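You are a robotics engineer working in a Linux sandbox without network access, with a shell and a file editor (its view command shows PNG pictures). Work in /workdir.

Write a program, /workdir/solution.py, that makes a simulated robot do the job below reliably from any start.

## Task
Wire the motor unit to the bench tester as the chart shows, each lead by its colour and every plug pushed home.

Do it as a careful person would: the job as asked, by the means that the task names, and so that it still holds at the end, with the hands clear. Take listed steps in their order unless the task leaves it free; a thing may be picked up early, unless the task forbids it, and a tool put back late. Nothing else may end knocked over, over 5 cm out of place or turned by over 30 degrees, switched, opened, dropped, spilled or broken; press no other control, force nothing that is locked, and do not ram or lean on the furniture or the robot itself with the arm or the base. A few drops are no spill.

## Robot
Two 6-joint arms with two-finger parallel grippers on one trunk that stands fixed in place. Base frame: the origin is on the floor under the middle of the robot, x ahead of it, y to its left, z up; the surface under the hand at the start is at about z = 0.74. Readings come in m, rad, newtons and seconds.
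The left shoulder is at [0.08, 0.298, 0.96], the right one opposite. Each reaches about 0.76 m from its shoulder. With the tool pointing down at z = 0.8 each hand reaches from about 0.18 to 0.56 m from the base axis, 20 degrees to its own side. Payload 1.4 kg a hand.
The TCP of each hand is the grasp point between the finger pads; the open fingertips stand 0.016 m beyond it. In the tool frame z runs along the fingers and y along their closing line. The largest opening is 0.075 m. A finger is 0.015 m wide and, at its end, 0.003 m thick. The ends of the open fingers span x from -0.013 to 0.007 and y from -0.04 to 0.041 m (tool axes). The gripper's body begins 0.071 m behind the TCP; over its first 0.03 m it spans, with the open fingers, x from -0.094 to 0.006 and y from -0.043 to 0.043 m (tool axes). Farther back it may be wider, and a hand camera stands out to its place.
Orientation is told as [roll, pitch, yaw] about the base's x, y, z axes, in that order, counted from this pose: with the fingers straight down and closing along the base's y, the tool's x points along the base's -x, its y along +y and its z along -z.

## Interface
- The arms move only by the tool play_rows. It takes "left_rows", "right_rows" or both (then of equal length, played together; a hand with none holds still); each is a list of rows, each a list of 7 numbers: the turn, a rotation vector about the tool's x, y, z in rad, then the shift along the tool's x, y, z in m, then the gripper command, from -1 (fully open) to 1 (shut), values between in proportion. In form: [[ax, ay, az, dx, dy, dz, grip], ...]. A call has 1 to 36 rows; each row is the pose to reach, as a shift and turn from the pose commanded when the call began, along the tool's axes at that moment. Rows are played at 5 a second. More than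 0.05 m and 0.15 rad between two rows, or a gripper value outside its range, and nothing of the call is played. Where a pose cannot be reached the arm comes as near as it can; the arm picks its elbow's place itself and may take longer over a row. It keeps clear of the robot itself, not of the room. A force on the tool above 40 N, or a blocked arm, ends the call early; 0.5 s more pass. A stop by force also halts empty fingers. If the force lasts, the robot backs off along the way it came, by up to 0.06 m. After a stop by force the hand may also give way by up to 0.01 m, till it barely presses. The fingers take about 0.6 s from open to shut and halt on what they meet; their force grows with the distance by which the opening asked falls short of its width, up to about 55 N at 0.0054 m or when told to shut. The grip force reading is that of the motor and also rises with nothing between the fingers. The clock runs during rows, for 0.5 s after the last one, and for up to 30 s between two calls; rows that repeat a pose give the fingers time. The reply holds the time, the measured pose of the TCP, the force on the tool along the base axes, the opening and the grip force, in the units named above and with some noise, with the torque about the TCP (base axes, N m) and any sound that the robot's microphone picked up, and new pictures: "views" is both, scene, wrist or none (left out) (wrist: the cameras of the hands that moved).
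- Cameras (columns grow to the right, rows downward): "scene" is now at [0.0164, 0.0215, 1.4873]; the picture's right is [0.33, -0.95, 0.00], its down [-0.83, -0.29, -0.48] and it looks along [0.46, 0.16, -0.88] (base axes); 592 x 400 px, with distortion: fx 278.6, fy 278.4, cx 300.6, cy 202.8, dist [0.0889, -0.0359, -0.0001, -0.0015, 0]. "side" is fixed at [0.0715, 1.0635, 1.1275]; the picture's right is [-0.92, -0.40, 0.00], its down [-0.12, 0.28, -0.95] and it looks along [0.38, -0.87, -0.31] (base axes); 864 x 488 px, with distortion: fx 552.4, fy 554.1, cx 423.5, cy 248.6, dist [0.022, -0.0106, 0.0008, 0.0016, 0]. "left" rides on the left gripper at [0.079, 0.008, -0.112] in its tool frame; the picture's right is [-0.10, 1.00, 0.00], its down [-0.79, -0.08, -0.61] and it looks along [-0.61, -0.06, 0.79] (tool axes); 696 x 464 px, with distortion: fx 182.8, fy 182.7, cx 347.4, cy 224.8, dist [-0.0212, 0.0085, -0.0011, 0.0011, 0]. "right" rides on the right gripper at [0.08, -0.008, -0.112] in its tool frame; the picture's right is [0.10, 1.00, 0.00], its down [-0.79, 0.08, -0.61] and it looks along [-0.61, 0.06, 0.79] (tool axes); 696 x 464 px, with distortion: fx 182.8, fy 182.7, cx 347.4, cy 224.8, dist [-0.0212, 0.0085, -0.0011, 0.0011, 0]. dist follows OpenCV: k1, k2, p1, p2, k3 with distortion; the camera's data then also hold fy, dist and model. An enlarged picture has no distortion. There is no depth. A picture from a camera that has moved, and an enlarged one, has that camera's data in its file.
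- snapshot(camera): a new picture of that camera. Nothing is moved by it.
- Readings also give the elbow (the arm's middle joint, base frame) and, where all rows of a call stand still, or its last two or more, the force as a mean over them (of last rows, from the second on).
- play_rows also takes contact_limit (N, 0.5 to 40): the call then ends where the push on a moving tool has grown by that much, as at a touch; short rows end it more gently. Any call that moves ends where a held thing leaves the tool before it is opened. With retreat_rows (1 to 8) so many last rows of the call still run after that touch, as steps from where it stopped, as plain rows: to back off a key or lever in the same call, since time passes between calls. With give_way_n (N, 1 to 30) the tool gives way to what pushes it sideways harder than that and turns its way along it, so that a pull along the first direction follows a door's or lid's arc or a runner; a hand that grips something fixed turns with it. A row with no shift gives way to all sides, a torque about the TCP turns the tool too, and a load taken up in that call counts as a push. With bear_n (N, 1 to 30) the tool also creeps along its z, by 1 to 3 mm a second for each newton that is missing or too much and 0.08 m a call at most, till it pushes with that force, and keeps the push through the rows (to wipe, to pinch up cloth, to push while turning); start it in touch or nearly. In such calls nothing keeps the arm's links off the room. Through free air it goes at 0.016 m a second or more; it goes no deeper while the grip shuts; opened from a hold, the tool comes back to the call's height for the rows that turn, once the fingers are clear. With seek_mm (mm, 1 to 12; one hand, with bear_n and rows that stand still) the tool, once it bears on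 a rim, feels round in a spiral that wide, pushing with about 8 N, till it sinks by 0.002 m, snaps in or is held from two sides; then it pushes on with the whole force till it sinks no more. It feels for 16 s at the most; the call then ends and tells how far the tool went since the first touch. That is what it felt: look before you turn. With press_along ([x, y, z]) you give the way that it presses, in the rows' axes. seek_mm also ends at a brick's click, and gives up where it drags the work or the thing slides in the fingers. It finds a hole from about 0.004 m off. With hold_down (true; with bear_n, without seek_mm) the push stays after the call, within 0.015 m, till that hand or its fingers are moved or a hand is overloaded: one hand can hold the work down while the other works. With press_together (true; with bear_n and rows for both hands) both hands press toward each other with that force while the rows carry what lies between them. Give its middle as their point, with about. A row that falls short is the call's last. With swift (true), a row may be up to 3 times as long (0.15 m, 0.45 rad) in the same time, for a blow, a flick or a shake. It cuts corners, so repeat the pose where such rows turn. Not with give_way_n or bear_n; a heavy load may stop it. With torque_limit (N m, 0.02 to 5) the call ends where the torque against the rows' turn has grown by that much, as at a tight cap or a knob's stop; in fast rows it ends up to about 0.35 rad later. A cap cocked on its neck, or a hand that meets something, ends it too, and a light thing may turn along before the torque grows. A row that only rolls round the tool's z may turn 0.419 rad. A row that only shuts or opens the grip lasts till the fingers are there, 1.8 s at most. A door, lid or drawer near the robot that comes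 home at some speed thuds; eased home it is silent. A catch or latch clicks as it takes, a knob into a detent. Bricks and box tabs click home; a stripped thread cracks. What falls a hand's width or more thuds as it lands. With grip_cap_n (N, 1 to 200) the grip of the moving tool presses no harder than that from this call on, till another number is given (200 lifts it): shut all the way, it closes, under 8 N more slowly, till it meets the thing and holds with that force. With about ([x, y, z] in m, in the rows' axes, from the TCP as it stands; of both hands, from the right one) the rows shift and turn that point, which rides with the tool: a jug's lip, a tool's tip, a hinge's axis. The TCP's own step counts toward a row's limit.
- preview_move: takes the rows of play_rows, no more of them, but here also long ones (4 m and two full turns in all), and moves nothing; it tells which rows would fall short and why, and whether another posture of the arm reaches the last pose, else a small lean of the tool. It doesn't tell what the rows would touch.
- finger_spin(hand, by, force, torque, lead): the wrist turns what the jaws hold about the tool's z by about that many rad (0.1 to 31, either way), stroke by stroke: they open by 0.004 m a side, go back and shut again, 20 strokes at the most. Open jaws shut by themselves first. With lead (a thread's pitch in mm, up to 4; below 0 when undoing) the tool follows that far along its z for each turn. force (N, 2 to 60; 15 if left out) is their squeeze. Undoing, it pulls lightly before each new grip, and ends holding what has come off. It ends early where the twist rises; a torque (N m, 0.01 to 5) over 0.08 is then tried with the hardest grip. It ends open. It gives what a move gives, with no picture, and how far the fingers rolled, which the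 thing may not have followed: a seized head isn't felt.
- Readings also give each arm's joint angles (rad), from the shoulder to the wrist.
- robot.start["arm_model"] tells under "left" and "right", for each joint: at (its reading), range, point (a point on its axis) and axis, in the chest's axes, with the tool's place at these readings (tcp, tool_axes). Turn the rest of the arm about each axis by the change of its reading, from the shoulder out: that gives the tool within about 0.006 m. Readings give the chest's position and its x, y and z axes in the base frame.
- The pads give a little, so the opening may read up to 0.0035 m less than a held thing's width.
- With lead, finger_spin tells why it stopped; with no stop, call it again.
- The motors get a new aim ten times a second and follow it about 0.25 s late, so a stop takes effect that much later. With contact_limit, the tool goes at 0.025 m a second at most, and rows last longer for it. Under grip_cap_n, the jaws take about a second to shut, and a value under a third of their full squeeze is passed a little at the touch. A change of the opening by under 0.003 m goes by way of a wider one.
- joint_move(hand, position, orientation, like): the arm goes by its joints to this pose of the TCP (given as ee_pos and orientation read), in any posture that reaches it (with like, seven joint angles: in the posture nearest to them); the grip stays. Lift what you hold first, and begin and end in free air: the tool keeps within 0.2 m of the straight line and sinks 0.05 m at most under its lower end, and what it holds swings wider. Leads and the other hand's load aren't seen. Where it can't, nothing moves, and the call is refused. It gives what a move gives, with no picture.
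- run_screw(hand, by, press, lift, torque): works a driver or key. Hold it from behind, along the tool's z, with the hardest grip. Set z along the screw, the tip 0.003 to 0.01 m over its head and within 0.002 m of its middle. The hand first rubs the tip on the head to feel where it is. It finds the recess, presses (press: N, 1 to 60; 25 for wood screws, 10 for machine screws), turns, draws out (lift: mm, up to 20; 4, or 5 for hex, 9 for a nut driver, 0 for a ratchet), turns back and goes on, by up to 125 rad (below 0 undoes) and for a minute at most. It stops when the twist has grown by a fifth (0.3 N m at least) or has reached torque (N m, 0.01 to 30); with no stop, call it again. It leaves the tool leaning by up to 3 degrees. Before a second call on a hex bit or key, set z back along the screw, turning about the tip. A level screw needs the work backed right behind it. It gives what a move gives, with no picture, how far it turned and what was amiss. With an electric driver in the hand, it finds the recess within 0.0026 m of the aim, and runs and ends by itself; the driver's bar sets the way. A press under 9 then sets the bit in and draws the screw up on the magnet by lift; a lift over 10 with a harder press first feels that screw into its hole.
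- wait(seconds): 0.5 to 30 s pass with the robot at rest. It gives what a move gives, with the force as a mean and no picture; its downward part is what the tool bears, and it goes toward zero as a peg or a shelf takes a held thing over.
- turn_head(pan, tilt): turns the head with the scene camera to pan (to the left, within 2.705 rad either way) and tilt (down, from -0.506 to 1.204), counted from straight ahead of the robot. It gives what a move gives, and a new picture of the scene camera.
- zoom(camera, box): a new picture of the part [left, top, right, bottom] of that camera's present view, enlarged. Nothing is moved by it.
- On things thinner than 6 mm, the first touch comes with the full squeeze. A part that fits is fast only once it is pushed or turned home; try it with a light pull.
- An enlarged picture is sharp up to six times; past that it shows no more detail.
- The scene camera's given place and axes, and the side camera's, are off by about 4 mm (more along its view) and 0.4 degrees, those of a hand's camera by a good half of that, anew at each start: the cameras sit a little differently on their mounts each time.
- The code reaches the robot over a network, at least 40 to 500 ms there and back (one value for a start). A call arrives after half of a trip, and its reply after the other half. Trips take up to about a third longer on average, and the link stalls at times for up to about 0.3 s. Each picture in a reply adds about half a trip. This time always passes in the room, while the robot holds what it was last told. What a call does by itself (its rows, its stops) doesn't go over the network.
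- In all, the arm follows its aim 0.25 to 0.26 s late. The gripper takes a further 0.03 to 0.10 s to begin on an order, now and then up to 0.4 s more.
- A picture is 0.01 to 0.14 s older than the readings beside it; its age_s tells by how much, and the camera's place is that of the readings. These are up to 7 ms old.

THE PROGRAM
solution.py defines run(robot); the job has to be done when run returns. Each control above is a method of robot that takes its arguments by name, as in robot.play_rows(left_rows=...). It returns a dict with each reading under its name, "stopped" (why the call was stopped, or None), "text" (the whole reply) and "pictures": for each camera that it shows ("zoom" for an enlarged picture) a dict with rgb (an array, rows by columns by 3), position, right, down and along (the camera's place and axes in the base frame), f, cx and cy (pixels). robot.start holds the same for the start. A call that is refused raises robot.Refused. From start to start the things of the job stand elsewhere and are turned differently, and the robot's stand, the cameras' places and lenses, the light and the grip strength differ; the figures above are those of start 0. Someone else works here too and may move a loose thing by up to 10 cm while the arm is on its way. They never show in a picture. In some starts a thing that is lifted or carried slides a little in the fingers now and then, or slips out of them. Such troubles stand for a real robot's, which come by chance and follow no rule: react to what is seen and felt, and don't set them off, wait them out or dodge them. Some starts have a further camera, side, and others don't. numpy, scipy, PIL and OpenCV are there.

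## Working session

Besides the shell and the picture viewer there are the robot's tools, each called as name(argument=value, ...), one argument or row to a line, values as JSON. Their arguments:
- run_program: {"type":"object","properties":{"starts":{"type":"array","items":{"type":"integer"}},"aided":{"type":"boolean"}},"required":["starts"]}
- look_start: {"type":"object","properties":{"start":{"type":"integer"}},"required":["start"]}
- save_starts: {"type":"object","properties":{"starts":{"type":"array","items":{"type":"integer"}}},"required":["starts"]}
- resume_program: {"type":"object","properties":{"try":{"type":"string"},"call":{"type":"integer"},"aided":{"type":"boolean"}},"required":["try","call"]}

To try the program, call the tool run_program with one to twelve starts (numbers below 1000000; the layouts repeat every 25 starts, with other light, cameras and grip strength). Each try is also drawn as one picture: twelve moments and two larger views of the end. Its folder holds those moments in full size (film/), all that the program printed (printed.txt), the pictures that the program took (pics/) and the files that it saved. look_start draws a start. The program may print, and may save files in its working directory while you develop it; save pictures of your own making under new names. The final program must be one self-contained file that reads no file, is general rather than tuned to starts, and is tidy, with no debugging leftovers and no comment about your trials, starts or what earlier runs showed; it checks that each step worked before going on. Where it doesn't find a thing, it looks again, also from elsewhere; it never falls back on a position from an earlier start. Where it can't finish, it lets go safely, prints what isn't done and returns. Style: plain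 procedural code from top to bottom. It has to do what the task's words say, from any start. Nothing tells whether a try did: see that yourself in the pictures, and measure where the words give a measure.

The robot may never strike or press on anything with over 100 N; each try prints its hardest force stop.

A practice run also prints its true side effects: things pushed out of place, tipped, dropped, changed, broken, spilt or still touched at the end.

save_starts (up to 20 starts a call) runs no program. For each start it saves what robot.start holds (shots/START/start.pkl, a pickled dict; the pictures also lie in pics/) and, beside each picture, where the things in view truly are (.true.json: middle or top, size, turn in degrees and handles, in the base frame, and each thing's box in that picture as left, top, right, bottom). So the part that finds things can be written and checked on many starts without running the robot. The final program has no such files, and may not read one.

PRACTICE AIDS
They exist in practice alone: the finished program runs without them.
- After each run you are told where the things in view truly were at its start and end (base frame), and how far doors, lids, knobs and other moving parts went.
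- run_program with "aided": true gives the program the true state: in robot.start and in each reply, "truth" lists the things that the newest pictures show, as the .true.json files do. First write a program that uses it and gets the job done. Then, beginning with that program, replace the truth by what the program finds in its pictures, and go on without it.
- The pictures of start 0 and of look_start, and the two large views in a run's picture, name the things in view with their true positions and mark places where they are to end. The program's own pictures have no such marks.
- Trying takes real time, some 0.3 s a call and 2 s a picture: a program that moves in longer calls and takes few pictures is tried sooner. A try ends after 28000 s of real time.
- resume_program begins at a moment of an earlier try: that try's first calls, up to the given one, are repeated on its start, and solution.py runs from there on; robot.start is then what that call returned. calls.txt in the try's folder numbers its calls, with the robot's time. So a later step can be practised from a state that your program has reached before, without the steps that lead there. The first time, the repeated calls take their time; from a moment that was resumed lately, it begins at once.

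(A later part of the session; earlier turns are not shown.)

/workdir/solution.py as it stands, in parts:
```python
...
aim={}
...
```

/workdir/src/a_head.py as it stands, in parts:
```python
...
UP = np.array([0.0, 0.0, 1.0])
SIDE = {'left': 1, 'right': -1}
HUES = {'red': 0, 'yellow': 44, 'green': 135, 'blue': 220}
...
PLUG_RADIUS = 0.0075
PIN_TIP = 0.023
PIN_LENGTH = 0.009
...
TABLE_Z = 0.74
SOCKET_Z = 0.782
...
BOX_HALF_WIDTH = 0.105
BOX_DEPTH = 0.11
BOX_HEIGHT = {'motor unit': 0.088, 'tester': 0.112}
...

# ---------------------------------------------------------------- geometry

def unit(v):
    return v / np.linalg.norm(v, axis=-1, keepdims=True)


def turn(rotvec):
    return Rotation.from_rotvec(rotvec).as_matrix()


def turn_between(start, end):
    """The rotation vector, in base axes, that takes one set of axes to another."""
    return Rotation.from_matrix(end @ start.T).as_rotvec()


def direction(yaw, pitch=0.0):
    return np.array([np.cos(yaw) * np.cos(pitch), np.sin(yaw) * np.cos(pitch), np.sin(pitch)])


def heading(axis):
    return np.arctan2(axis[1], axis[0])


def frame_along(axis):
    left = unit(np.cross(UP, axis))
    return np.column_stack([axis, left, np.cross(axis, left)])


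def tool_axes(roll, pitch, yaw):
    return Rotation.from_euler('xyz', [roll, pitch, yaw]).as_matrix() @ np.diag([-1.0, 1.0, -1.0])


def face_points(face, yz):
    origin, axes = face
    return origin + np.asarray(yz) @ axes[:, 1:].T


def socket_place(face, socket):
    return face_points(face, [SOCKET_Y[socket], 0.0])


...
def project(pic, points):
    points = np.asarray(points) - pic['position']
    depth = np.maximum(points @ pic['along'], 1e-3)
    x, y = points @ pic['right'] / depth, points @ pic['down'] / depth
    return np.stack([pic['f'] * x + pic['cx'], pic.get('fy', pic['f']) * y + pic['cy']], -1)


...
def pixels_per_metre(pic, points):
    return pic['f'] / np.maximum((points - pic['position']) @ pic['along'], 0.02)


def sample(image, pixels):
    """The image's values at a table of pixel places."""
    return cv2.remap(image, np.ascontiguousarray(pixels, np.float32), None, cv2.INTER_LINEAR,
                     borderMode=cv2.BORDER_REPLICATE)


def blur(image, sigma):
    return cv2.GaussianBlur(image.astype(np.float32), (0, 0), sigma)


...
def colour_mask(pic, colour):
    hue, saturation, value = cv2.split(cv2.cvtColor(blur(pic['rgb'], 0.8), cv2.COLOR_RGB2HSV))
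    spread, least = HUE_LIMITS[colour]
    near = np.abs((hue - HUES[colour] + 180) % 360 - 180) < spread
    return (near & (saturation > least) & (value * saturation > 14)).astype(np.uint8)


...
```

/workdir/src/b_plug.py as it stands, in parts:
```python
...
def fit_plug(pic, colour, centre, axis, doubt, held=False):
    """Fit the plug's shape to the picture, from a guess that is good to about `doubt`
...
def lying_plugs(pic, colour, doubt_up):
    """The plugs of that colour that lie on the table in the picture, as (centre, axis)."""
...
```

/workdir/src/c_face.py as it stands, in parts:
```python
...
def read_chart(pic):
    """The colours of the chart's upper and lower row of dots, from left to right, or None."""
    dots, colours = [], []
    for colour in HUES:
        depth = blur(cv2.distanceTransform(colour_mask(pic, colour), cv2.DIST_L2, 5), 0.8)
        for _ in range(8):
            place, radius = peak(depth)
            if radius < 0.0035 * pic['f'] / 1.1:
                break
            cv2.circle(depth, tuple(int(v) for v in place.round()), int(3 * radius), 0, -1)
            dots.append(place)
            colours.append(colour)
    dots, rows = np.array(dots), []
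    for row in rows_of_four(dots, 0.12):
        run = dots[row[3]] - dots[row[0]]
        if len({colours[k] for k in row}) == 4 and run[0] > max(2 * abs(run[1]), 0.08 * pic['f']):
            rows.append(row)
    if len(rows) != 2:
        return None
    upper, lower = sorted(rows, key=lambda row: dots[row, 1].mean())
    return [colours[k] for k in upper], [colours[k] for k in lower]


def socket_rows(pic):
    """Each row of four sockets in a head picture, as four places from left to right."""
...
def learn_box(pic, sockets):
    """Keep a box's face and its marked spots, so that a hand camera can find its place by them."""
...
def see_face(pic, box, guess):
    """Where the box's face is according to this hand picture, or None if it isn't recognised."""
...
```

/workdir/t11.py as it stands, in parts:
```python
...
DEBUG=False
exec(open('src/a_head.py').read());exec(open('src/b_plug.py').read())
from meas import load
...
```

```bash
cd /workdir && python3 - <<'EOF'
s=open('src/c_face.py').read()
s=s.replace("""        depth = blur(cv2.distanceTransform(colour_mask(pic, colour), cv2.DIST_L2, 5), 0.8)
""","""        mask = np.pad(colour_mask(pic, colour)[2:-2, 2:-2], 2)
        depth = blur(cv2.distanceTransform(mask, cv2.DIST_L2, 5), 0.8)
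""")
open('src/c_face.py','w').write(s)
s=open('src/a_head.py').read()
s=s.replace('''

# ---------------------------------------------------------------- geometry
''','''
# The hand. It leans forward by TILT, so that a plug taken from the table lies level in it.
TILT = np.radians(43)
OPEN, EASED, SHUT = 0.18, 0.3, 1.0
FINGER_REACH = 0.016
HAND_EDGES = [[(0.006, 0.019, 0.016), (-0.006, 0.019, 0.016), (-0.058, 0.030, -0.0385), (-0.094, 0.036, -0.049),
               (-0.094, 0.043, -0.071), (-0.094, 0.043, -0.1), (0.006, 0.043, -0.1), (0.006, 0.043, -0.071),
               (0.006, 0.019, 0.016)],
              [(0.006, 0.03, -0.13), (0.065, 0.03, -0.095), (0.1, 0.03, -0.12)]]
HAND_POINTS = np.concatenate([np.linspace(a, b, 8) * [1, side, 1] for edge in HAND_EDGES
                              for a, b in zip(edge, edge[1:]) for side in (-1, 1)])
JOINTS = [0, 1, 3, 4, 5, 6]
JOINT_STIFFNESS = np.array([250.0, 280.0, 250.0, 11.0, 11.0, 8.0])
HEAD_POSES = [(0.15, 0.95), (0.5, 0.9), (-0.25, 0.9), (0.15, 0.65)]


# ---------------------------------------------------------------- geometry
''',1)
open('src/a_head.py','w').write(s)
EOF
cat > src/d_move.py <<'EOF'


# ---------------------------------------------------------------- moving and looking

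def begin(robot):
    """All that is known about the robot and the job; every step is handed this."""
    start = robot.start
    bot = {'robot': robot, 'now': start, 'heard': '', 'head': None, 'views': dict(start['pictures']),
           'arms': start['arm_model'], 'aim': {}, 'grip': {}, 'mount': {}, 'parked': {}, 'boxes': {}, 'jobs': []}
    for hand in SIDE:
        place, axes = bot['aim'][hand] = pose(bot, hand)
        view = bot['views'][hand]
        bot['mount'][hand] = np.array([view['position'] - place, view['right'], view['down'], view['along']]) @ axes
        bot['grip'][hand], bot['parked'][hand] = OPEN, False
    return bot


def order(bot, control, **arguments):
    reply = getattr(bot['robot'], control)(**arguments)
    if 'left_ee_pos' in reply:
        bot['now'] = reply
    bot['heard'] += ''.join(line for line in reply['text'].split('\n') if line.startswith('heard'))
    return reply


def pose(bot, hand):
    return np.array(bot['now'][hand + '_ee_pos']), tool_axes(*bot['now'][hand + '_orientation'])


def row_to(bot, hand, place, axes):
    start, start_axes = bot['aim'][hand]
    row = [*turn_between(start_axes, axes) @ start_axes, *(place - start) @ start_axes, bot['grip'][hand]]
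    return [float(value) for value in row]


def travel(bot, hand, poses, step=0.02):
    """Move the hand straight from pose to pose, by `step` a row. False if it was stopped."""
    path = [bot['aim'][hand]]
    for place, axes in poses:
        start, start_axes = path[-1]
        swing = turn_between(start_axes, axes)
        count = int(max(np.linalg.norm(place - start) / step, np.linalg.norm(swing) / min(0.14, 25 * step))) + 1
        path += [(start + part * (place - start), turn(part * swing) @ start_axes)
                 for part in np.arange(1, count + 1) / count]
    path = path[1:] + path[-1:]
    bot['parked'][hand] = False
    for first in range(0, len(path), 36):
        piece = path[first:first + 36]
        reply = order(bot, 'play_rows', **{hand + '_rows': [row_to(bot, hand, *each) for each in piece]})
        bot['aim'][hand] = pose(bot, hand) if reply['stopped'] else piece[-1]
        if reply['stopped']:
            return False
    return True


def shift(bot, hand, moves, step=0.02):
    """Like travel, to places given as shifts from where the hand is aimed now."""
    place, axes = bot['aim'][hand]
    return travel(bot, hand, [(place + move, axes) for move in moves], step)


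def steer(bot, hand, place, axes):
    """The aim that should bring the hand to a pose, given how far the soft joints trail now."""
    (aim, aim_axes), (now, now_axes) = bot['aim'][hand], pose(bot, hand)
    return aim + place - now, axes @ now_axes.T @ aim_axes


def set_grip(bot, hand, grip):
    bot['grip'][hand] = grip
    reply = order(bot, 'play_rows', **{hand + '_rows': [row_to(bot, hand, *bot['aim'][hand])] * 3})
    if reply['stopped']:
        bot['aim'][hand] = pose(bot, hand)


def holds_barrel(bot, hand):
    return 0.0105 < bot['now'][hand + '_grip_width'] < 0.017


def in_reach(bot, hand, poses):
    reply = order(bot, 'preview_move', **{hand + '_rows': [row_to(bot, hand, *each) for each in poses]})
    return 'short' not in reply['text']


def park(bot, hand):
    """Take the empty hand up and out to its side, clear of the head's view."""
    for _ in range(3):
        if bot['parked'][hand]:
            return
        place, axes = bot['aim'][hand]
        lifted = place + max(0.0, 0.93 - place[2]) * (UP - [0.2, 0, 0])
        aside = np.array([0.12, 0.62 * SIDE[hand], 1.05]), tool_axes(0, -0.3, 1.3 * SIDE[hand])
        bot['grip'][hand] = OPEN
        bot['parked'][hand] = travel(bot, hand, [(lifted, axes), aside], 0.04)


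def arm_chain(arm, angles):
    """The tool's pose and each joint's axis and pivot, in the chest's axes."""
    axes, offset, spindles, pivots = np.eye(3), np.zeros(3), [], []
    for joint in JOINTS:
        spindle, pivot = unit(np.array(arm['axis'][joint])), np.array(arm['point'][joint])
        spindles.append(axes @ spindle)
        pivots.append(axes @ pivot + offset)
        swing = turn(spindle * (angles[joint] - arm['at'][joint]))
        axes, offset = axes @ swing, offset + axes @ (pivot - swing @ pivot)
    return axes @ arm['tcp'] + offset, axes @ np.array(arm['tool_axes']).T, np.array(spindles), np.array(pivots)


def leaning(bot, hand, aim, force, point):
    """The aim at which the soft joints press with that force at a point of the tool, and not aside."""
    angles = np.array(bot['now'][hand + '_joint angles'])
    place, axes, spindles, pivots = arm_chain(bot['arms'][hand], angles)
    angles[JOINTS] += np.cross(spindles, place + axes @ point - pivots) @ force / JOINT_STIFFNESS
    bent, bent_axes, _, _ = arm_chain(bot['arms'][hand], angles)
    return aim[0] + bent - place, bent_axes @ axes.T @ aim[1]


def face_head(bot, head_pose):
    if bot['head'] != head_pose:
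        bot['views']['scene'] = order(bot, 'turn_head', pan=head_pose[0], tilt=head_pose[1])['pictures']['scene']
        bot['head'] = head_pose


def look(bot, camera, point, span):
    """An enlarged picture that shows about `span` across at the point."""
    view = dict(bot['views'][camera])
    if camera in SIDE:
        place, axes = pose(bot, camera)
        offset, view['right'], view['down'], view['along'] = bot['mount'][camera] @ axes.T
        view['position'] = place + offset
    size = np.array(view['rgb'].shape[1::-1])
    half = size / 2 * np.clip(span * pixels_per_metre(view, point) / size[0], 1 / 6, 0.9)
    middle = np.clip(project(view, point), half, size - half)
    box = [int(edge) for edge in np.concatenate([middle - half, middle + half])]
    return order(bot, 'zoom', camera=camera, box=box)['pictures']['zoom']
EOF
cat > src/e_survey.py <<'EOF'


# ---------------------------------------------------------------- what the head finds

def find_boxes(bot):
    """Find both rows of sockets; the dark box is the motor unit, the pale one the tester."""
    for head_pose in HEAD_POSES:
        face_head(bot, head_pose)
        for y in (0.38, -0.12, 0.13, 0.63, -0.37):
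            for sockets in socket_rows(look(bot, 'scene', np.array([0.5, y, SOCKET_Z]), 0.6)):
                if any(np.linalg.norm(box['face'][0] - sockets.mean(0)) < 0.1 for box in bot['boxes'].values()):
                    continue
                pic = look(bot, 'scene', sockets.mean(0), 0.3)
                for close in socket_rows(pic)[:1]:
                    box = learn_box(pic, close)
                    name = 'motor unit' if box['shade'] < 0.75 else 'tester'
                    bot['boxes'][name] = dict(box, height=BOX_HEIGHT[name], by_hand={})
                    if DEBUG: print(name, box['face'][0], np.degrees(heading(box['face'][1][:, 0])), box['shade'], len(box['spots']))
            if len(bot['boxes']) == 2:
                return True
    return False


def between_boxes(bot):
    return np.mean([box['face'][0] for box in bot['boxes'].values()], 0)


def find_chart(bot):
    for head_pose in HEAD_POSES:
        face_head(bot, head_pose)
        for y, span in ((-0.05, 0.7), (-0.05, 0.45), (0.35, 0.7), (-0.45, 0.7)):
            rows = read_chart(look(bot, 'scene', between_boxes(bot) + [0.25, y, 0.11], span))
            if rows:
                return rows
    return None


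def list_jobs(bot, motor_colours, tester_colours):
    """One job for each socket. Each box is filled from its inner end outward, so that no plug
    has to be carried across a cable that already hangs from it."""
    motor_is_left = bot['boxes']['motor unit']['face'][0][1] > bot['boxes']['tester']['face'][0][1]
    for name, colours in (('motor unit', motor_colours), ('tester', tester_colours)):
        hand = 'left' if motor_is_left == (name == 'motor unit') else 'right'
        for socket in ((3, 2, 1, 0) if hand == 'left' else (0, 1, 2, 3)):
            box = bot['boxes'][name]
            bot['jobs'].append({'name': name, 'box': box, 'socket': socket, 'colour': colours[socket], 'hand': hand,
                                'state': 'out', 'tries': 0, 'near': box['face'][0] + [-0.12, 0.14 * SIDE[hand], -0.035]})


def plugs_by_head(bot, pic, colour):
    """Loose plugs only: those in a socket seem to lie behind the face."""
    return [plug for plug in lying_plugs(pic, colour, 0.001) if plug[0][0] < between_boxes(bot)[0] + 0.12
            and all(box_distance(box, plug[0][None]) > 0.004 for box in bot['boxes'].values())]


def find_plug(bot, job):
    """The job's plug and the head picture that shows it, or None: near where it was, else anywhere."""
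    middle, side = between_boxes(bot), SIDE[job['hand']]
    other_is_in = any(each['colour'] == job['colour'] and each['state'] != 'out' for each in bot['jobs'])
    for head_pose in HEAD_POSES[:3]:
        face_head(bot, head_pose)
        spots = [(job['near'], 0.5)] + [(middle + [-0.12, y * side, -0.035], 0.65) for y in (0.35, 0.05, 0.6, -0.3)]
        for spot, span in spots:
            pic = look(bot, 'scene', spot, span)
            plugs = [plug for plug in plugs_by_head(bot, pic, job['colour'])
                     if other_is_in or (plug[0][1] - middle[1]) * side > -0.05]
            if plugs:
                plug = max(plugs, key=lambda plug: plug[0][1] * side)
                job['near'] = plug[0]
                return plug, pic
    return None


def clutter(pic, colour, plug):
    """How much of the ground that the fingers need is covered by other leads."""
    ground = np.stack(np.meshgrid(np.linspace(-0.022, 0.016, 20), np.linspace(-0.02, 0.02, 21), [0.0]), -1)[:, :, 0]
    pixels = project(pic, plug[0] - 0.004 * UP + ground @ frame_along(plug[1]).T)
    return sum(sample(colour_mask(pic, other).astype(np.float32), pixels).mean() for other in HUES if other != colour)


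def check_sockets(bot, name):
    """Set each job of that box to 'home', 'proud' or 'out' by what the head sees."""
    face_head(bot, HEAD_POSES[0])
    face = bot['boxes'][name]['face']
    pic, inward = look(bot, 'scene', face[0] - 0.015 * face[1][:, 0], 0.3), face[1][:, 0]
    for job in bot['jobs']:
        if job['name'] == name:
            seat = socket_place(face, job['socket']) - (PIN_TIP - PIN_LENGTH) * inward
            centre, axis, fit = fit_plug(pic, job['colour'], seat, inward, [0.005, 0.002, 0.0003, 0.05, 0.03])
            off = (centre - seat) @ face[1]
            is_in = fit > 0.4 and abs(off[1]) < 0.003 and axis @ inward > 0.97
            job['state'] = 'out' if not is_in else 'home' if off[0] > -0.002 else 'proud'
            job['seen'] = centre, axis
            if DEBUG: print('check', name, job['colour'], job['state'], (off * 1000).round(1), round(fit, 2))
EOF
cat > src/f_task.py <<'EOF'


# ---------------------------------------------------------------- taking a plug

def block_distance(points, low, high):
    return np.linalg.norm(np.maximum(np.maximum(low - points, points - high), 0), axis=1).min()


def box_distance(box, points, face=None):
    origin, axes = face or box['face']
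    return block_distance((points - origin) @ axes, np.array([0, -BOX_HALF_WIDTH, -0.1]),
                          np.array([BOX_DEPTH, BOX_HALF_WIDTH, TABLE_Z + box['height'] - SOCKET_Z]))


def clearance(bot, place, axes):
    """How far a hand at that pose stays from the boxes and from the plugs that are in."""
    points = place + HAND_POINTS @ axes.T
    gaps = [box_distance(box, points) for box in bot['boxes'].values()]
    for job in bot['jobs']:
        if job['state'] != 'out':
            face = job['box']['face']
            gaps.append(block_distance((points - socket_place(face, job['socket'])) @ face[1],
                                       np.array([-0.04, -0.008, -0.008]), np.array([0, 0.008, 0.008])))
    return min(gaps)


def grasp_pose(plug, grasp, above=0.0):
    """The hand's pose with the fingertips beside the plug, just clear of the table it lies on."""
    (centre, axis), (twist, tilt, along) = plug, grasp
    yaw = heading(axis) + twist
    rise = FINGER_REACH * np.cos(tilt) + 0.006 * np.sin(tilt) - PLUG_RADIUS + 0.0005
    place = centre + along * axis - FINGER_REACH * np.sin(tilt) * direction(yaw) + (rise + above) * UP
    slope = np.clip(np.arcsin(axis[2]), -0.1, 0.07) * np.cos(twist)
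    return place - 0.2 * above * direction(yaw), tool_axes(0, -tilt - slope, yaw)


def first_possible(bot, hand, plug, grasps):
    """The first of the grasps that is clear of the boxes and in reach with some turn to spare."""
    for grasp in grasps:
        place, axes = grasp_pose(plug, grasp)
        if clearance(bot, place, axes) > 0.003 and in_reach(
                bot, hand, [grasp_pose(plug, grasp, 0.18), (place, turn(0.07 * UP) @ axes), (place, turn(-0.07 * UP) @ axes)]):
            return grasp
    return None


def plugging_grasp(bot, hand, plug):
    """A grasp from which the plug can go into its socket; the shutting fingers undo a small twist."""
    inward = -np.sign(heading(plug[1]))
    twists = np.radians([0, 8, 16, 24, -8, -16, 32]) * inward
    return first_possible(bot, hand, plug, [(twist, TILT, 0.001) for twist in twists])


def take_hold(bot, hand, colour, plug, grasp, lying=True):
    """Bring the fingers round the plug by the hand camera and shut them.
    Gives the plug's centre and axis in the tool's frame, or None with the fingers open."""
    bot['grip'][hand] = OPEN
    if not travel(bot, hand, [grasp_pose(plug, grasp, 0.18), grasp_pose(plug, grasp, 0.075)], 0.04):
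        return None
    pic = look(bot, hand, plug[0], 0.2)
    rise = (plug[0][2] - TABLE_Z - PLUG_RADIUS) * UP
    seen = [(centre + rise, axis) for centre, axis in lying_plugs(dict(pic, position=pic['position'] - rise), colour, 0.012)]
    seen = [each for each in seen if np.linalg.norm(each[0] - plug[0]) < 0.04 and each[1] @ plug[1] > 0.94]
    if DEBUG: print('  hover', [((c - plug[0]) * 1000).round(1) for c, _ in seen])
    if not seen:
        return None
    plug = seen[0]
    for above in (0.02, 0.0, 0.0, 0.0):
        if not travel(bot, hand, [steer(bot, hand, *grasp_pose(plug, grasp, above))], 0.012):
            return None
        centre, axis, fit = fit_plug(look(bot, hand, plug[0], 0.08), colour, *plug, [0.005, 0.005, 0.005, 0.15, 0.06])
        plug, (place, axes) = (centre, axis), pose(bot, hand)
        off = np.abs((grasp_pose(plug, grasp)[0] - place) @ frame_along(axis))
        if DEBUG: print('  grasp', above, ((grasp_pose(plug, grasp)[0] - place) @ frame_along(axis) * 1000).round(1), np.degrees([heading(axis), np.arcsin(axis[2])]).round(1), 'fit', round(fit, 2))
        if fit < 0.35:
            return None
        if np.all(off < [0.003, 0.003, 0.0015]):
            break
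    set_grip(bot, hand, SHUT)
    # The pads bring the plug into the plane between them.
    return (centre - place) @ axes * [1, 0, 1], unit(axis @ axes * [1, 0, 1])


def let_go(bot, hand):
    set_grip(bot, hand, EASED)
    shift(bot, hand, [0.03 * UP - [0.006, 0, 0]], 0.01)


def put_down(bot, hand, place, axes):
    """Lay the held plug on the table, with the hand at that pose."""
    now, now_axes = bot['aim'][hand]
    high = max(now[2], place[2] + 0.06)
    travel(bot, hand, [(np.append(now[:2], high), now_axes), (np.append(place[:2], high), axes)])
    travel(bot, hand, [(place + 0.003 * UP, axes)], 0.01)
    let_go(bot, hand)


def move_clear(bot, job, plug, pic):
    """Lay an awkward plug, taken from above or by its cable, where it can be grasped for plugging."""
    hand, face = job['hand'], job['box']['face']
    spots = [(np.append(face_points(face, [y * SIDE[hand], 0])[:2] - [x, 0], plug[0][2]), direction(yaw * SIDE[hand]))
             for x in np.arange(0.07, 0.16, 0.02) for y in np.arange(-0.1, 0.18, 0.03) for yaw in (0.0, 0.7)]
    spot = min(spots, key=lambda spot: np.linalg.norm(spot[0] - plug[0]) + 3 * clutter(pic, job['colour'], spot)
               + (clearance(bot, *grasp_pose(spot, (0, TILT, 0.001))) < 0.015) - 0.03 * spot[1] @ plug[1])
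    grasps = [(twist + flip, tilt, along) for along in (0.0, -0.034) for twist in (0.0, 0.4, -0.4)
              for tilt in (0.3, 0.0, TILT) for flip in (0.0, np.pi)]
    for mover in sorted(SIDE, key=lambda each: each != hand):
        grasp = first_possible(bot, mover, plug, grasps)
        if grasp is None:
            continue
        if take_hold(bot, mover, job['colour'], plug, grasp):
            place, axes = bot['aim'][mover]
            flip = np.pi * (np.cos(grasp[0]) < 0)
            swing = np.clip((heading(spot[1]) - heading(plug[1]) - grasp[0] + flip + np.pi) % (2 * np.pi) - np.pi, -2, 2)
            goal = np.append(grasp_pose(spot, (flip, *grasp[1:]))[0][:2], place[2])
            for part in (1.0, 0.7, 0.4, 0.0):
                if in_reach(bot, mover, [(place + 0.06 * UP, axes), (goal, turn(part * swing * UP) @ axes)]):
                    break
            put_down(bot, mover, goal, turn(part * swing * UP) @ axes)
            job['near'] = spot[0]
        park(bot, mover)
        return


# ---------------------------------------------------------------- plugging it in

def sight(bot, job, held):
    """Look at the held plug and its socket. Updates `held` and gives the pin's tip from the
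    socket's mouth, in the face's axes; None if either isn't seen."""
    hand, box = job['hand'], job['box']
    if not holds_barrel(bot, hand):
        return None
    place, axes = pose(bot, hand)
    centre, axis = place + axes @ held['centre'], axes @ held['axis']
    for span in (0.125, 0.2):
        pic = look(bot, hand, centre + 0.004 * UP, span)
        face = see_face(pic, box, box['by_hand'].get(hand, box['face']))
        if face:
            break
    fits = [fit_plug(pic, job['colour'], centre, axis, [0.003, 0.003, 0.003, 0.03, 0.1], True)]
    if fits[0][2] < 0.7:
        fits += [fit_plug(pic, job['colour'], centre + back * axis + drop * UP, turn(slope * axes[:, 1]) @ axis,
                          [0.006, 0.003, 0.005, 0.03, 0.2], True)
                 for back, drop, slope in ((0, 0, 0.25), (0, 0, -0.25), (0, -0.004, 0), (0, 0.004, 0), (-0.008, 0, 0))]
    centre, axis, fit = max(fits, key=lambda each: each[2])
    if DEBUG: print('      held', ((centre - place) @ axes * 1000).round(1), np.degrees(np.arcsin(axis @ axes))[:2].round(1), 'fit', round(fit, 2), len(fits), 'F', bot['now'][hand + '_force'])
    if face is None or fit < 0.45:
        return None
    box['by_hand'][hand] = face
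    held.update(centre=(centre - place) @ axes, axis=axis @ axes)
    if DEBUG: print('    tip', ((centre + PIN_TIP * axis - socket_place(face, job['socket'])) @ face[1] * 1000).round(1), np.degrees(axis @ face[1])[1:].round(1))
    return (centre + PIN_TIP * axis - socket_place(face, job['socket'])) @ face[1]


def lined_up(job, held, axes, gap):
    """The hand's pose, turned least from `axes`, with the pin square to its socket and `gap` short of it."""
    face = job['box']['by_hand'].get(job['hand'], job['box']['face'])
    inward = face[1][:, 0]
    axes = turn(np.cross(axes @ held['axis'], inward)) @ axes
    return socket_place(face, job['socket']) - (gap + PIN_TIP) * inward - axes @ held['centre'], axes


def sits_well(bot, job, held):
    """Whether the plug lies so in the fingers that it can go home without the hand meeting anything."""
    place, axes = lined_up(job, held, pose(bot, job['hand'])[1], -PIN_LENGTH)
    room = box_distance(job['box'], place + HAND_POINTS @ axes.T, job['box']['by_hand'][job['hand']])
    if DEBUG and room < 0.004: print('    room', room)
    return room > 0.001 and abs(np.arcsin(held['axis'][0]) + TILT) < 0.22 and np.linalg.norm(held['centre']) < 0.022


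def line_up(bot, job, held):
    """Bring the pin's tip just short of the socket's mouth. Gives the tip as sight does, or None."""
    hand, last_gap = job['hand'], None
    for _ in range(8):
        tip = sight(bot, job, held)
        if tip is None or not sits_well(bot, job, held):
            return None
        aside = np.linalg.norm(tip[1:])
        if last_gap == 0.003 and tip[0] > -0.006 and aside < 0.0012:
            break
        last_gap = 0.003 if tip[0] > -0.02 and aside < 0.008 else 0.012
        place, axes = steer(bot, hand, *lined_up(job, held, pose(bot, hand)[1], last_gap))
        inward = job['box']['by_hand'][hand][1][:, 0]
        if aside < 0.003:
            place += 0.25 * job['box']['by_hand'][hand][1][:, 1:] @ tip[1:]
        # Coming from behind each time leaves the joints' friction as it will be in the push.
        if not travel(bot, hand, [(place - 0.007 * inward, axes), (place, axes)], 0.005 if aside < 0.008 else 0.01):
            return None
    else:
        return sight(bot, job, held)
    return tip


def push_home(bot, job, held, tip):
    """Push the pin in, harder by stages. True once it has snapped home; else the hand backs off."""
    hand = job['hand']
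    inward, (start, axes) = job['box']['by_hand'][hand][1][:, 0], bot['aim'][hand]
    mouth, bot['heard'] = start - tip[0] * inward, ''

    def pushing(depth, force):
        return leaning(bot, hand, (mouth + depth * inward, axes), force * inward, held['centre'])

    moving = travel(bot, hand, [pushing(max(0.004, tip[0]), 0), pushing(0.008, 5)], 0.002)
    for depth, force in ((0.0105, 12), (0.0115, 17), (0.012, 21), (None, None)):
        if 'snap' in bot['heard']:
            break
        tip = sight(bot, job, held) if moving else None
        if tip is None or tip[0] < 0.0035 or np.linalg.norm(tip[1:]) > 0.0015 or depth is None:
            if tip is not None and tip[0] > PIN_LENGTH + 0.0005:
                break
            if DEBUG: print('    MISS')
            travel(bot, hand, [pushing(0.004, 0), pushing(-0.01, 0)], 0.005)
            return False
        moving = travel(bot, hand, [pushing(depth, force)], 0.005)
    if DEBUG: print('    home', bot['heard'], bot['now'][hand + '_force'])
    travel(bot, hand, [pushing(0.0105, 0)], 0.007)
    return True


def plug_in(bot, job, plug, grasp):
    """Take the plug from the table to its socket and leave it there, or back on the table."""
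    hand = job['hand']
    taken = take_hold(bot, hand, job['colour'], plug, grasp)
    if DEBUG: print('  width', bot['now'][hand + '_grip_width'], bot['now'][hand + '_grip_force'], bot['now'][hand + '_force'])
    if taken is None or not holds_barrel(bot, hand):
        let_go(bot, hand)
        return
    held, picked = {'centre': taken[0], 'axis': taken[1]}, bot['aim'][hand]
    inward = job['box']['face'][1][:, 0]
    place, axes = lined_up(job, held, tool_axes(0, -TILT, heading(inward)), 0.022 if job['box']['by_hand'] else 0.04)
    over = place + 0.03 * UP - 0.015 * inward
    lifted = np.append(picked[0][:2], over[2])
    lifted -= max(0.0, (lifted - over) @ inward) * inward * 0.5
    if travel(bot, hand, [(picked[0] + 0.02 * UP, picked[1]), (lifted, picked[1]), (over, axes), (place, axes)]):
        for _ in range(4):
            tip = line_up(bot, job, held)
            if tip is None:
                break
            if push_home(bot, job, held, tip):
                job['state'] = 'home'
                let_go(bot, hand)
                return
    if holds_barrel(bot, hand):
        shift(bot, hand, [-0.015 * inward])
        put_down(bot, hand, *picked)
    else:
        let_go(bot, hand)


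def push_again(bot, job):
    """Take hold of a plug that stands proud of its socket and push it home."""
    hand = job['hand']
    taken = take_hold(bot, hand, job['colour'], job['seen'], (0.0, TILT, 0.001))
    if taken:
        held = {'centre': taken[0], 'axis': taken[1]}
        tip = sight(bot, job, held)
        for _ in range(3):
            if tip is None or push_home(bot, job, held, tip):
                break
            tip = line_up(bot, job, held)
    let_go(bot, hand)


# ---------------------------------------------------------------- the job

def next_step(bot, jobs):
    """Work on the first of the jobs whose plug lies free, or else on the least covered one."""
    found = []
    for job in jobs:
        seen = find_plug(bot, job)
        if seen is None:
            job['tries'] += 3
            continue
        found.append((clutter(seen[1], job['colour'], seen[0]), job, *seen))
        if DEBUG: print('found', job['name'], job['colour'], seen[0][0], np.degrees(heading(seen[0][1])).round(), 'clutter', round(found[-1][0], 3))
        if found[-1][0] < 0.02:
            break
    if found:
        _, job, plug, pic = min(found, key=lambda each: each[0])
        job['tries'] += 1
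        grasp = plugging_grasp(bot, job['hand'], plug)
        if DEBUG: print('=== %.0f s' % bot['now']['time'], job['name'], job['colour'], 'try', job['tries'], grasp and np.round(grasp, 2))
        if grasp:
            plug_in(bot, job, plug, grasp)
        else:
            move_clear(bot, job, plug, pic)
        park(bot, job['hand'])


def wire(bot):
    """Do the job. Gives what is left undone, as a list of sentences."""
    if not find_boxes(bot):
        return ['nothing is wired: the sockets of the motor unit and the tester were not both found']
    chart = find_chart(bot)
    if chart is None:
        return ['nothing is wired: the chart could not be read']
    list_jobs(bot, *chart)
    for most_tries in (3, 6, 9):
        for name in bot['boxes']:
            while jobs := [job for job in bot['jobs']
                           if job['name'] == name and job['state'] == 'out' and job['tries'] < most_tries]:
                next_step(bot, jobs)
        for name in bot['boxes']:
            check_sockets(bot, name)
        proud = [job for job in bot['jobs'] if job['state'] == 'proud']
        for job in proud:
            push_again(bot, job)
            park(bot, job['hand'])
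        for name in bot['boxes'] if proud else ():
            check_sockets(bot, name)
        if all(job['state'] == 'home' for job in bot['jobs']):
            break
    return [f"the {job['colour']} plug is not home in socket {job['socket'] + 1} from the left of the {job['name']}"
            for job in bot['jobs'] if job['state'] != 'home']


def run(robot):
    bot = begin(robot)
    try:
        for hand in SIDE:
            park(bot, hand)
        undone = wire(bot)
    except robot.Refused as refusal:
        undone = [f'the wiring is unfinished: the robot refused a call ({refusal})']
        for hand in SIDE:
            if not bot['parked'][hand]:
                let_go(bot, hand)
                park(bot, hand)
    print('\n'.join('Not done: ' + line for line in undone) or 'All four leads are wired as the chart shows.')
EOF
cat > src/z_dbg.py <<'EOF'


DEBUG = True
np.set_printoptions(precision=4, suppress=True, linewidth=200)
_order, _n = order, [0]
def order(bot, control, **arguments):
    reply = _order(bot, control, **arguments)
    _n[0] += 1
    extra = [l for l in reply['text'].split('\n') if not l.startswith(('time', 'left_', 'right_', 'chest', 'head ', 'stops so', 'every row')) and 'times; it' not in l]
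    if extra: print('  !', _n[0], control, ' | '.join(extra)[:260])
    if control == 'zoom': print('  pic', _n[0], arguments['camera'], end=' ')
    return reply
EOF
cat > build.sh <<'EOF'
#!/bin/bash
cd /workdir
if [ "$1" = final ]; then cat src/[a-f]_*.py | grep -v 'if DEBUG' > solution.py
else cat src/[a-f]_*.py src/z_dbg.py "$@" > solution.py; fi
python3 -c "import ast;ast.parse(open('solution.py').read())" && wc -l solution.py
EOF
chmod +x build.sh; ./build.sh; python3 --version
```

```text
1000 solution.py
Python 3.13.15
```

run_program(
  starts=[0],
)

```text
start 0: the program ran to its end; ended at 448 s after 253 calls; force stops 0; side effects: none; picture: runs/012_start0/film.png
truly, at the start (base frame, m): red lead middle [0.404, 0.22, 0.743]; red plug middle [0.433, 0.593, 0.747], turned -28.0 degrees; red plug middle [0.433, -0.153, 0.747], turned -152.0 degrees; blue lead middle [0.304, 0.255, 0.743]; blue plug middle [0.341, 0.627, 0.747], turned -29.0 degrees; blue plug middle [0.325, -0.119, 0.747], turned -152.0 degrees; yellow lead middle [0.45, 0.22, 0.743]; yellow plug middle [0.479, 0.593, 0.747], turned -28.0 degrees; yellow plug middle [0.479, -0.153, 0.747], turned -152.0 degrees; green lead middle [0.324, 0.19, 0.743]; green plug middle [0.372, 0.562, 0.747], turned -31.0 degrees; green plug middle [0.336, -0.184, 0.747], turned -155.0 degrees
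truly, at the end (base frame, m): red lead middle [0.383, 0.236, 0.753]; red plug middle [0.502, 0.532, 0.782], turned -90.0 degrees; red plug middle [0.502, -0.044, 0.782], turned -89.0 degrees; blue lead middle [0.334, 0.255, 0.754]; blue plug middle [0.502, 0.484, 0.782], turned -90.0 degrees; blue plug middle [0.502, 0.052, 0.782], turned -89.0 degrees; yellow lead middle [0.388, 0.182, 0.753]; yellow plug middle [0.502, 0.436, 0.782], turned -90.0 degrees; yellow plug middle [0.502, -0.092, 0.782], turned -89.0 degrees; green lead middle [0.334, 0.158, 0.748]; green plug middle [0.502, 0.388, 0.782], turned -90.0 degrees; green plug middle [0.34, -0.193, 0.747], turned -150.0 degrees; outlet guard middle [0.355, 0.82, 0.77], turned -90.0 degrees
 220 scene   pic 221 scene   pic 222 scene    cand green [0.5293 0.4    0.7475] -177.95028178816585 fit 0.84 score 1.4401584 rev 1.2653737 dark 0.48850954
  pic 223 scene   pic 224 scene    cand green [0.5289 0.3999 0.7474] -177.41012565918194 fit 0.82 score 1.5556573 rev 1.3863362 dark 0.52883303
  pic 226 scene   pic 227 scene   pic 228 scene    cand green [0.5227 0.4044 0.7475] -176.82474936479255 fit 0.82 score 1.3908775 rev 0.944077 dark 0.43195003
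  pic 229 scene   pic 230 scene    cand green [0.5226 0.4048 0.7474] -177.23872393532537 fit 0.83 score 1.5106186 rev 1.0622883 dark 0.49010336
  pic 232 scene check motor unit green home [ 0.4  0.2 -0. ] 0.9
check motor unit yellow home [ 0.4  0.2 -0. ] 0.9
check motor unit blue home [ 0.3  0.1 -0. ] 0.89
check motor unit red home [ 0.1 -0.2 -0. ] 0.86
  pic 233 scene check tester blue home [ 0.3 -0.1 -0. ] 0.87
check tester green out [0. 0. 0.] 0.0
check tester red home [ 0.3 -0.  -0. ] 0.9
check tester yellow home [ 0.2 -0.3 -0. ] 0.88
  pic 234 scene   pic 235 scene   pic 236 scene    cand green [0.5261 0.4021 0.7474] -176.5163523387345 fit 0.83 score 1.4646122 rev 1.2087238 dark 0.48774636
  pic 237 scene   pic 238 scene    cand green [0.526  0.4021 0.7474] -177.31176274833004 fit 0.82 score 1.5009228 rev 1.0931659 dark 0.48486757
  pic 240 scene   pic 241 scene   pic 242 scene    cand green [0.5289 0.4001 0.7474] -178.1513247294537 fit 0.83 score 1.4648342 rev 1.4026756 dark 0.50079244
  pic 243 scene   pic 244 scene    cand green [0.5291 0.3997 0.7474] -177.32757845148905 fit 0.81 score 1.5236019 rev 1.2417153 dark 0.5249199
  pic 246 scene   pic 247 scene   pic 248 scene    cand green [0.5229 0.4047 0.7475] -177.8505192226388 fit 0.77 score 1.5268451 rev 1.2586957 dark 0.5118244
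  pic 249 scene   pic 250 scene    cand green [0.5228 0.4047 0.7474] -178.517469380502 fit 0.83 score 1.2545637 rev 0.56551266 dark 0.31421304
   cand green [0.5144 0.3969 0.7475] -118.6166834581863 fit 0.23 score 0.76836264 rev 0.1866597 dark 0.58170295
  pic 252 scene check motor unit green home [ 0.4  0.1 -0. ] 0.88
check motor unit yellow home [ 0.3  0.2 -0. ] 0.9
check motor unit blue home [ 0.3  0.1 -0. ] 0.87
check motor unit red home [ 0.1 -0.2 -0. ] 0.88
  pic 253 scene check tester blue home [ 0.2 -0.1 -0. ] 0.88
check tester green out [0. 0. 0.] 0.0
check tester red home [ 0.3 -0.1 -0. ] 0.9
check tester yellow home [ 0.2 -0.3 -0. ] 0.89
Not done: the green plug is not home in socket 2 from the left of the tester
```

```bash
cd /workdir && wc -l src/*.py && grep -v "cand" runs/012_start0/printed.txt | cut -c1-150 | head -64; grep -n "cand green" runs/012_start0/printed.txt | head -8 | cut -c1-200
```

```text
  170 src/a_head.py
  118 src/b_plug.py
  143 src/c_face.py
  134 src/d_move.py
   94 src/e_survey.py
  329 src/f_task.py
   12 src/z_dbg.py
 1000 total
  ! 1 play_rows left joints allow a turn about the tool's z of: [2.094, -2.269]
  ! 2 play_rows right joints allow a turn about the tool's z of: [2.269, -2.094]
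  pic 4 scene   pic 5 scene motor unit [0.5139 0.4546 0.7828] 0.1582284372702388 0.4773672 252
  pic 6 scene   pic 7 scene tester [ 0.5123 -0.0266  0.7872] 0.1667437114282406 1.0255121 173
found motor unit green [0.3704 0.5561 0.7473] 59.0 clutter 0.0
=== 9 s motor unit green try 1 [-0.    0.75  0.  ]
  ! 11 play_rows left joints allow a turn about the tool's z of: [2.443, -1.745]
  hover [array([ 7.4, 18.4,  5.5])]
  ! 13 play_rows left joints allow a turn about the tool's z of: [2.443, -1.745]
  pic 14 left   grasp 0.02 [ -1.5   3.5 -17.2] [58.8  3. ] fit 0.85
  ! 15 play_rows left joints allow a turn about the tool's z of: [2.443, -1.745]
  pic 16 left   grasp 0.0 [-1.3 -1.9  0.5] [58.6  2.6] fit 0.81
  ! 17 play_rows left joints allow a turn about the tool's z of: [2.443, -1.745]
  width 0.0126 54.8 [-1.5, -1.4, 1.9]
  ! 18 play_rows left joints allow a turn about the tool's z of: [1.92, -2.269]
  pic 19 left       face 78 of 95 252
      held [-0.2 -2.9 11.6] [-46.7  -0. ] fit 0.71 1 F [-3.0, -0.6, 1.9]
    tip [-41.9  -6.8  -8.6] [ 0.7 -1.7]
  ! 20 play_rows left joints allow a turn about the tool's z of: [1.92, -2.269]
  pic 21 left       face 76 of 90 252
      held [ 0.8 -3.1 11.7] [-46.5   0.1] fit 0.81 1 F [1.2, 0.2, 1.3]
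    tip [-10.5  -1.2   1.7] [-0.1 -0.1]
  ! 22 play_rows left joints allow a turn about the tool's z of: [1.92, -2.269]
  pic 23 left       face 73 of 85 252
      held [ 0.3 -3.1 10.9] [-46.5  -0. ] fit 0.85 1 F [-3.0, -1.3, 1.2]
    tip [-1.9  0.9  2. ] [-0.2  0.2]
  ! 24 play_rows left joints allow a turn about the tool's z of: [1.92, -2.269]
  pic 25 left       face 73 of 86 252
      held [ 0.  -3.3 11.3] [-46.6  -0.2] fit 0.77 1 F [-3.5, -1.6, 1.5]
    tip [-3.6  0.2  1.3] [-0.2  0.2]
  ! 26 play_rows left joints allow a turn about the tool's z of: [1.92, -2.269]
  pic 27 left       face 66 of 81 252
      held [ 0.1 -3.2 10.9] [-46.5  -0.1] fit 0.85 1 F [-3.3, -0.1, 1.4]
    tip [-2.2 -1.7 -0.4] [-0.1 -0.3]
  ! 28 play_rows left joints allow a turn about the tool's z of: [1.92, -2.269]
  pic 29 left       face 67 of 81 252
      held [ 0.2 -3.  10.9] [-46.5  -0.2] fit 0.82 1 F [-3.5, -0.7, 2.2]
    tip [-5.1 -1.4 -1. ] [-0.  -0.1]
  ! 30 play_rows left joints allow a turn about the tool's z of: [1.92, -2.269]
  pic 31 left       face 75 of 89 252
      held [ 0.1 -3.1 11. ] [-46.5  -0.2] fit 0.85 1 F [-4.4, -0.2, 2.5]
    tip [-1.3  1.6  1.4] [0.2 0.3]
  ! 32 play_rows left joints allow a turn about the tool's z of: [1.92, -2.269]
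  pic 33 left       face 73 of 86 252
      held [ 0.1 -3.  11.1] [-46.5  -0.2] fit 0.74 1 F [-3.0, 0.4, 1.3]
    tip [-4.5  0.1 -0.5] [ 0.1 -0.1]
  ! 34 play_rows left joints allow a turn about the tool's z of: [1.92, -2.269]
  pic 35 left       face 64 of 77 252
      held [ 0.2 -3.2 11.1] [-46.7  -0.3] fit 0.84 1 F [-13.8, -1.6, 5.6]
    tip [ 6.2 -0.1 -0.2] [-0.1 -0.8]
  ! 36 play_rows left joints allow a turn about the tool's z of: [1.92, -2.269] | heard: snap
    home heard: snap [-17.5, 0.0, 0.0]
  ! 37 play_rows left joints allow a turn about the tool's z of: [1.92, -2.269]
  ! 38 play_rows left joints allow a turn about the tool's z of: [1.92, -2.269]
  ! 39 play_rows left joints allow a turn about the tool's z of: [1.92, -2.269]
  ! 40 play_rows left joints allow a turn about the tool's z of: [2.094, -2.269]
found motor unit yellow [0.4777 0.5874 0.7474] 62.0 clutter 0.0
=== 78 s motor unit yellow try 1 [-0.    0.75  0.  ]
  ! 43 play_rows left joints allow a turn about the tool's z of: [2.618, -1.571]
  hover [array([ 6.3, 16.3,  6.8])]
  ! 45 play_rows left joints allow a turn about the tool's z of: [2.443, -1.571]
  pic 46 left   grasp 0.02 [ -2.5   3.5 -17.6] [61.5  2.7] fit 0.83
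  ! 47 play_rows left joints allow a turn about the tool's z of: [2.443, -1.571]
  pic 48 left   grasp 0.0 [-2.7 -0.3 -2.1] [61.6  2.6] fit 0.8
5:  pic 8 scene   pic 9 scene    cand green [0.3704 0.5561 0.7473] 59.10557197868004 fit 0.67 score 1.4563932 rev 0.6212397 dark 0.5697035
9:  pic 12 left    cand green [0.3778 0.5745 0.753 ] 58.74556559416713 fit 0.83 score 1.2360331 rev 0.8658037 dark 0.10177481
163:  pic 108 scene   pic 109 scene   pic 110 scene    cand green [0.5259 0.4022 0.7474] -177.8195174104008 fit 0.86 score 1.3919941 rev 0.96776885 dark 0.47315288
164:  pic 111 scene   pic 112 scene    cand green [0.526  0.4021 0.7474] -177.21550754545268 fit 0.82 score 1.5164884 rev 1.1420536 dark 0.51281554
165:  pic 114 scene   pic 115 scene   pic 116 scene    cand green [0.5291 0.3999 0.7474] -177.0727556824126 fit 0.83 score 1.4509926 rev 1.2655804 dark 0.50233054
166:  pic 117 scene   pic 118 scene    cand green [0.529  0.3999 0.7474] -176.73806966753142 fit 0.84 score 1.5106213 rev 1.2493639 dark 0.51882374
167:  pic 120 scene   pic 121 scene   pic 122 scene    cand green [0.5227 0.4047 0.7474] -177.97393084555853 fit 0.84 score 1.4376396 rev 0.82858366 dark 0.62520635
168:  pic 123 scene   pic 124 scene    cand green [0.5229 0.4047 0.7474] -178.9044941048296 fit 0.85 score 1.3840436 rev 0.71398646 dark 0.59224766
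```

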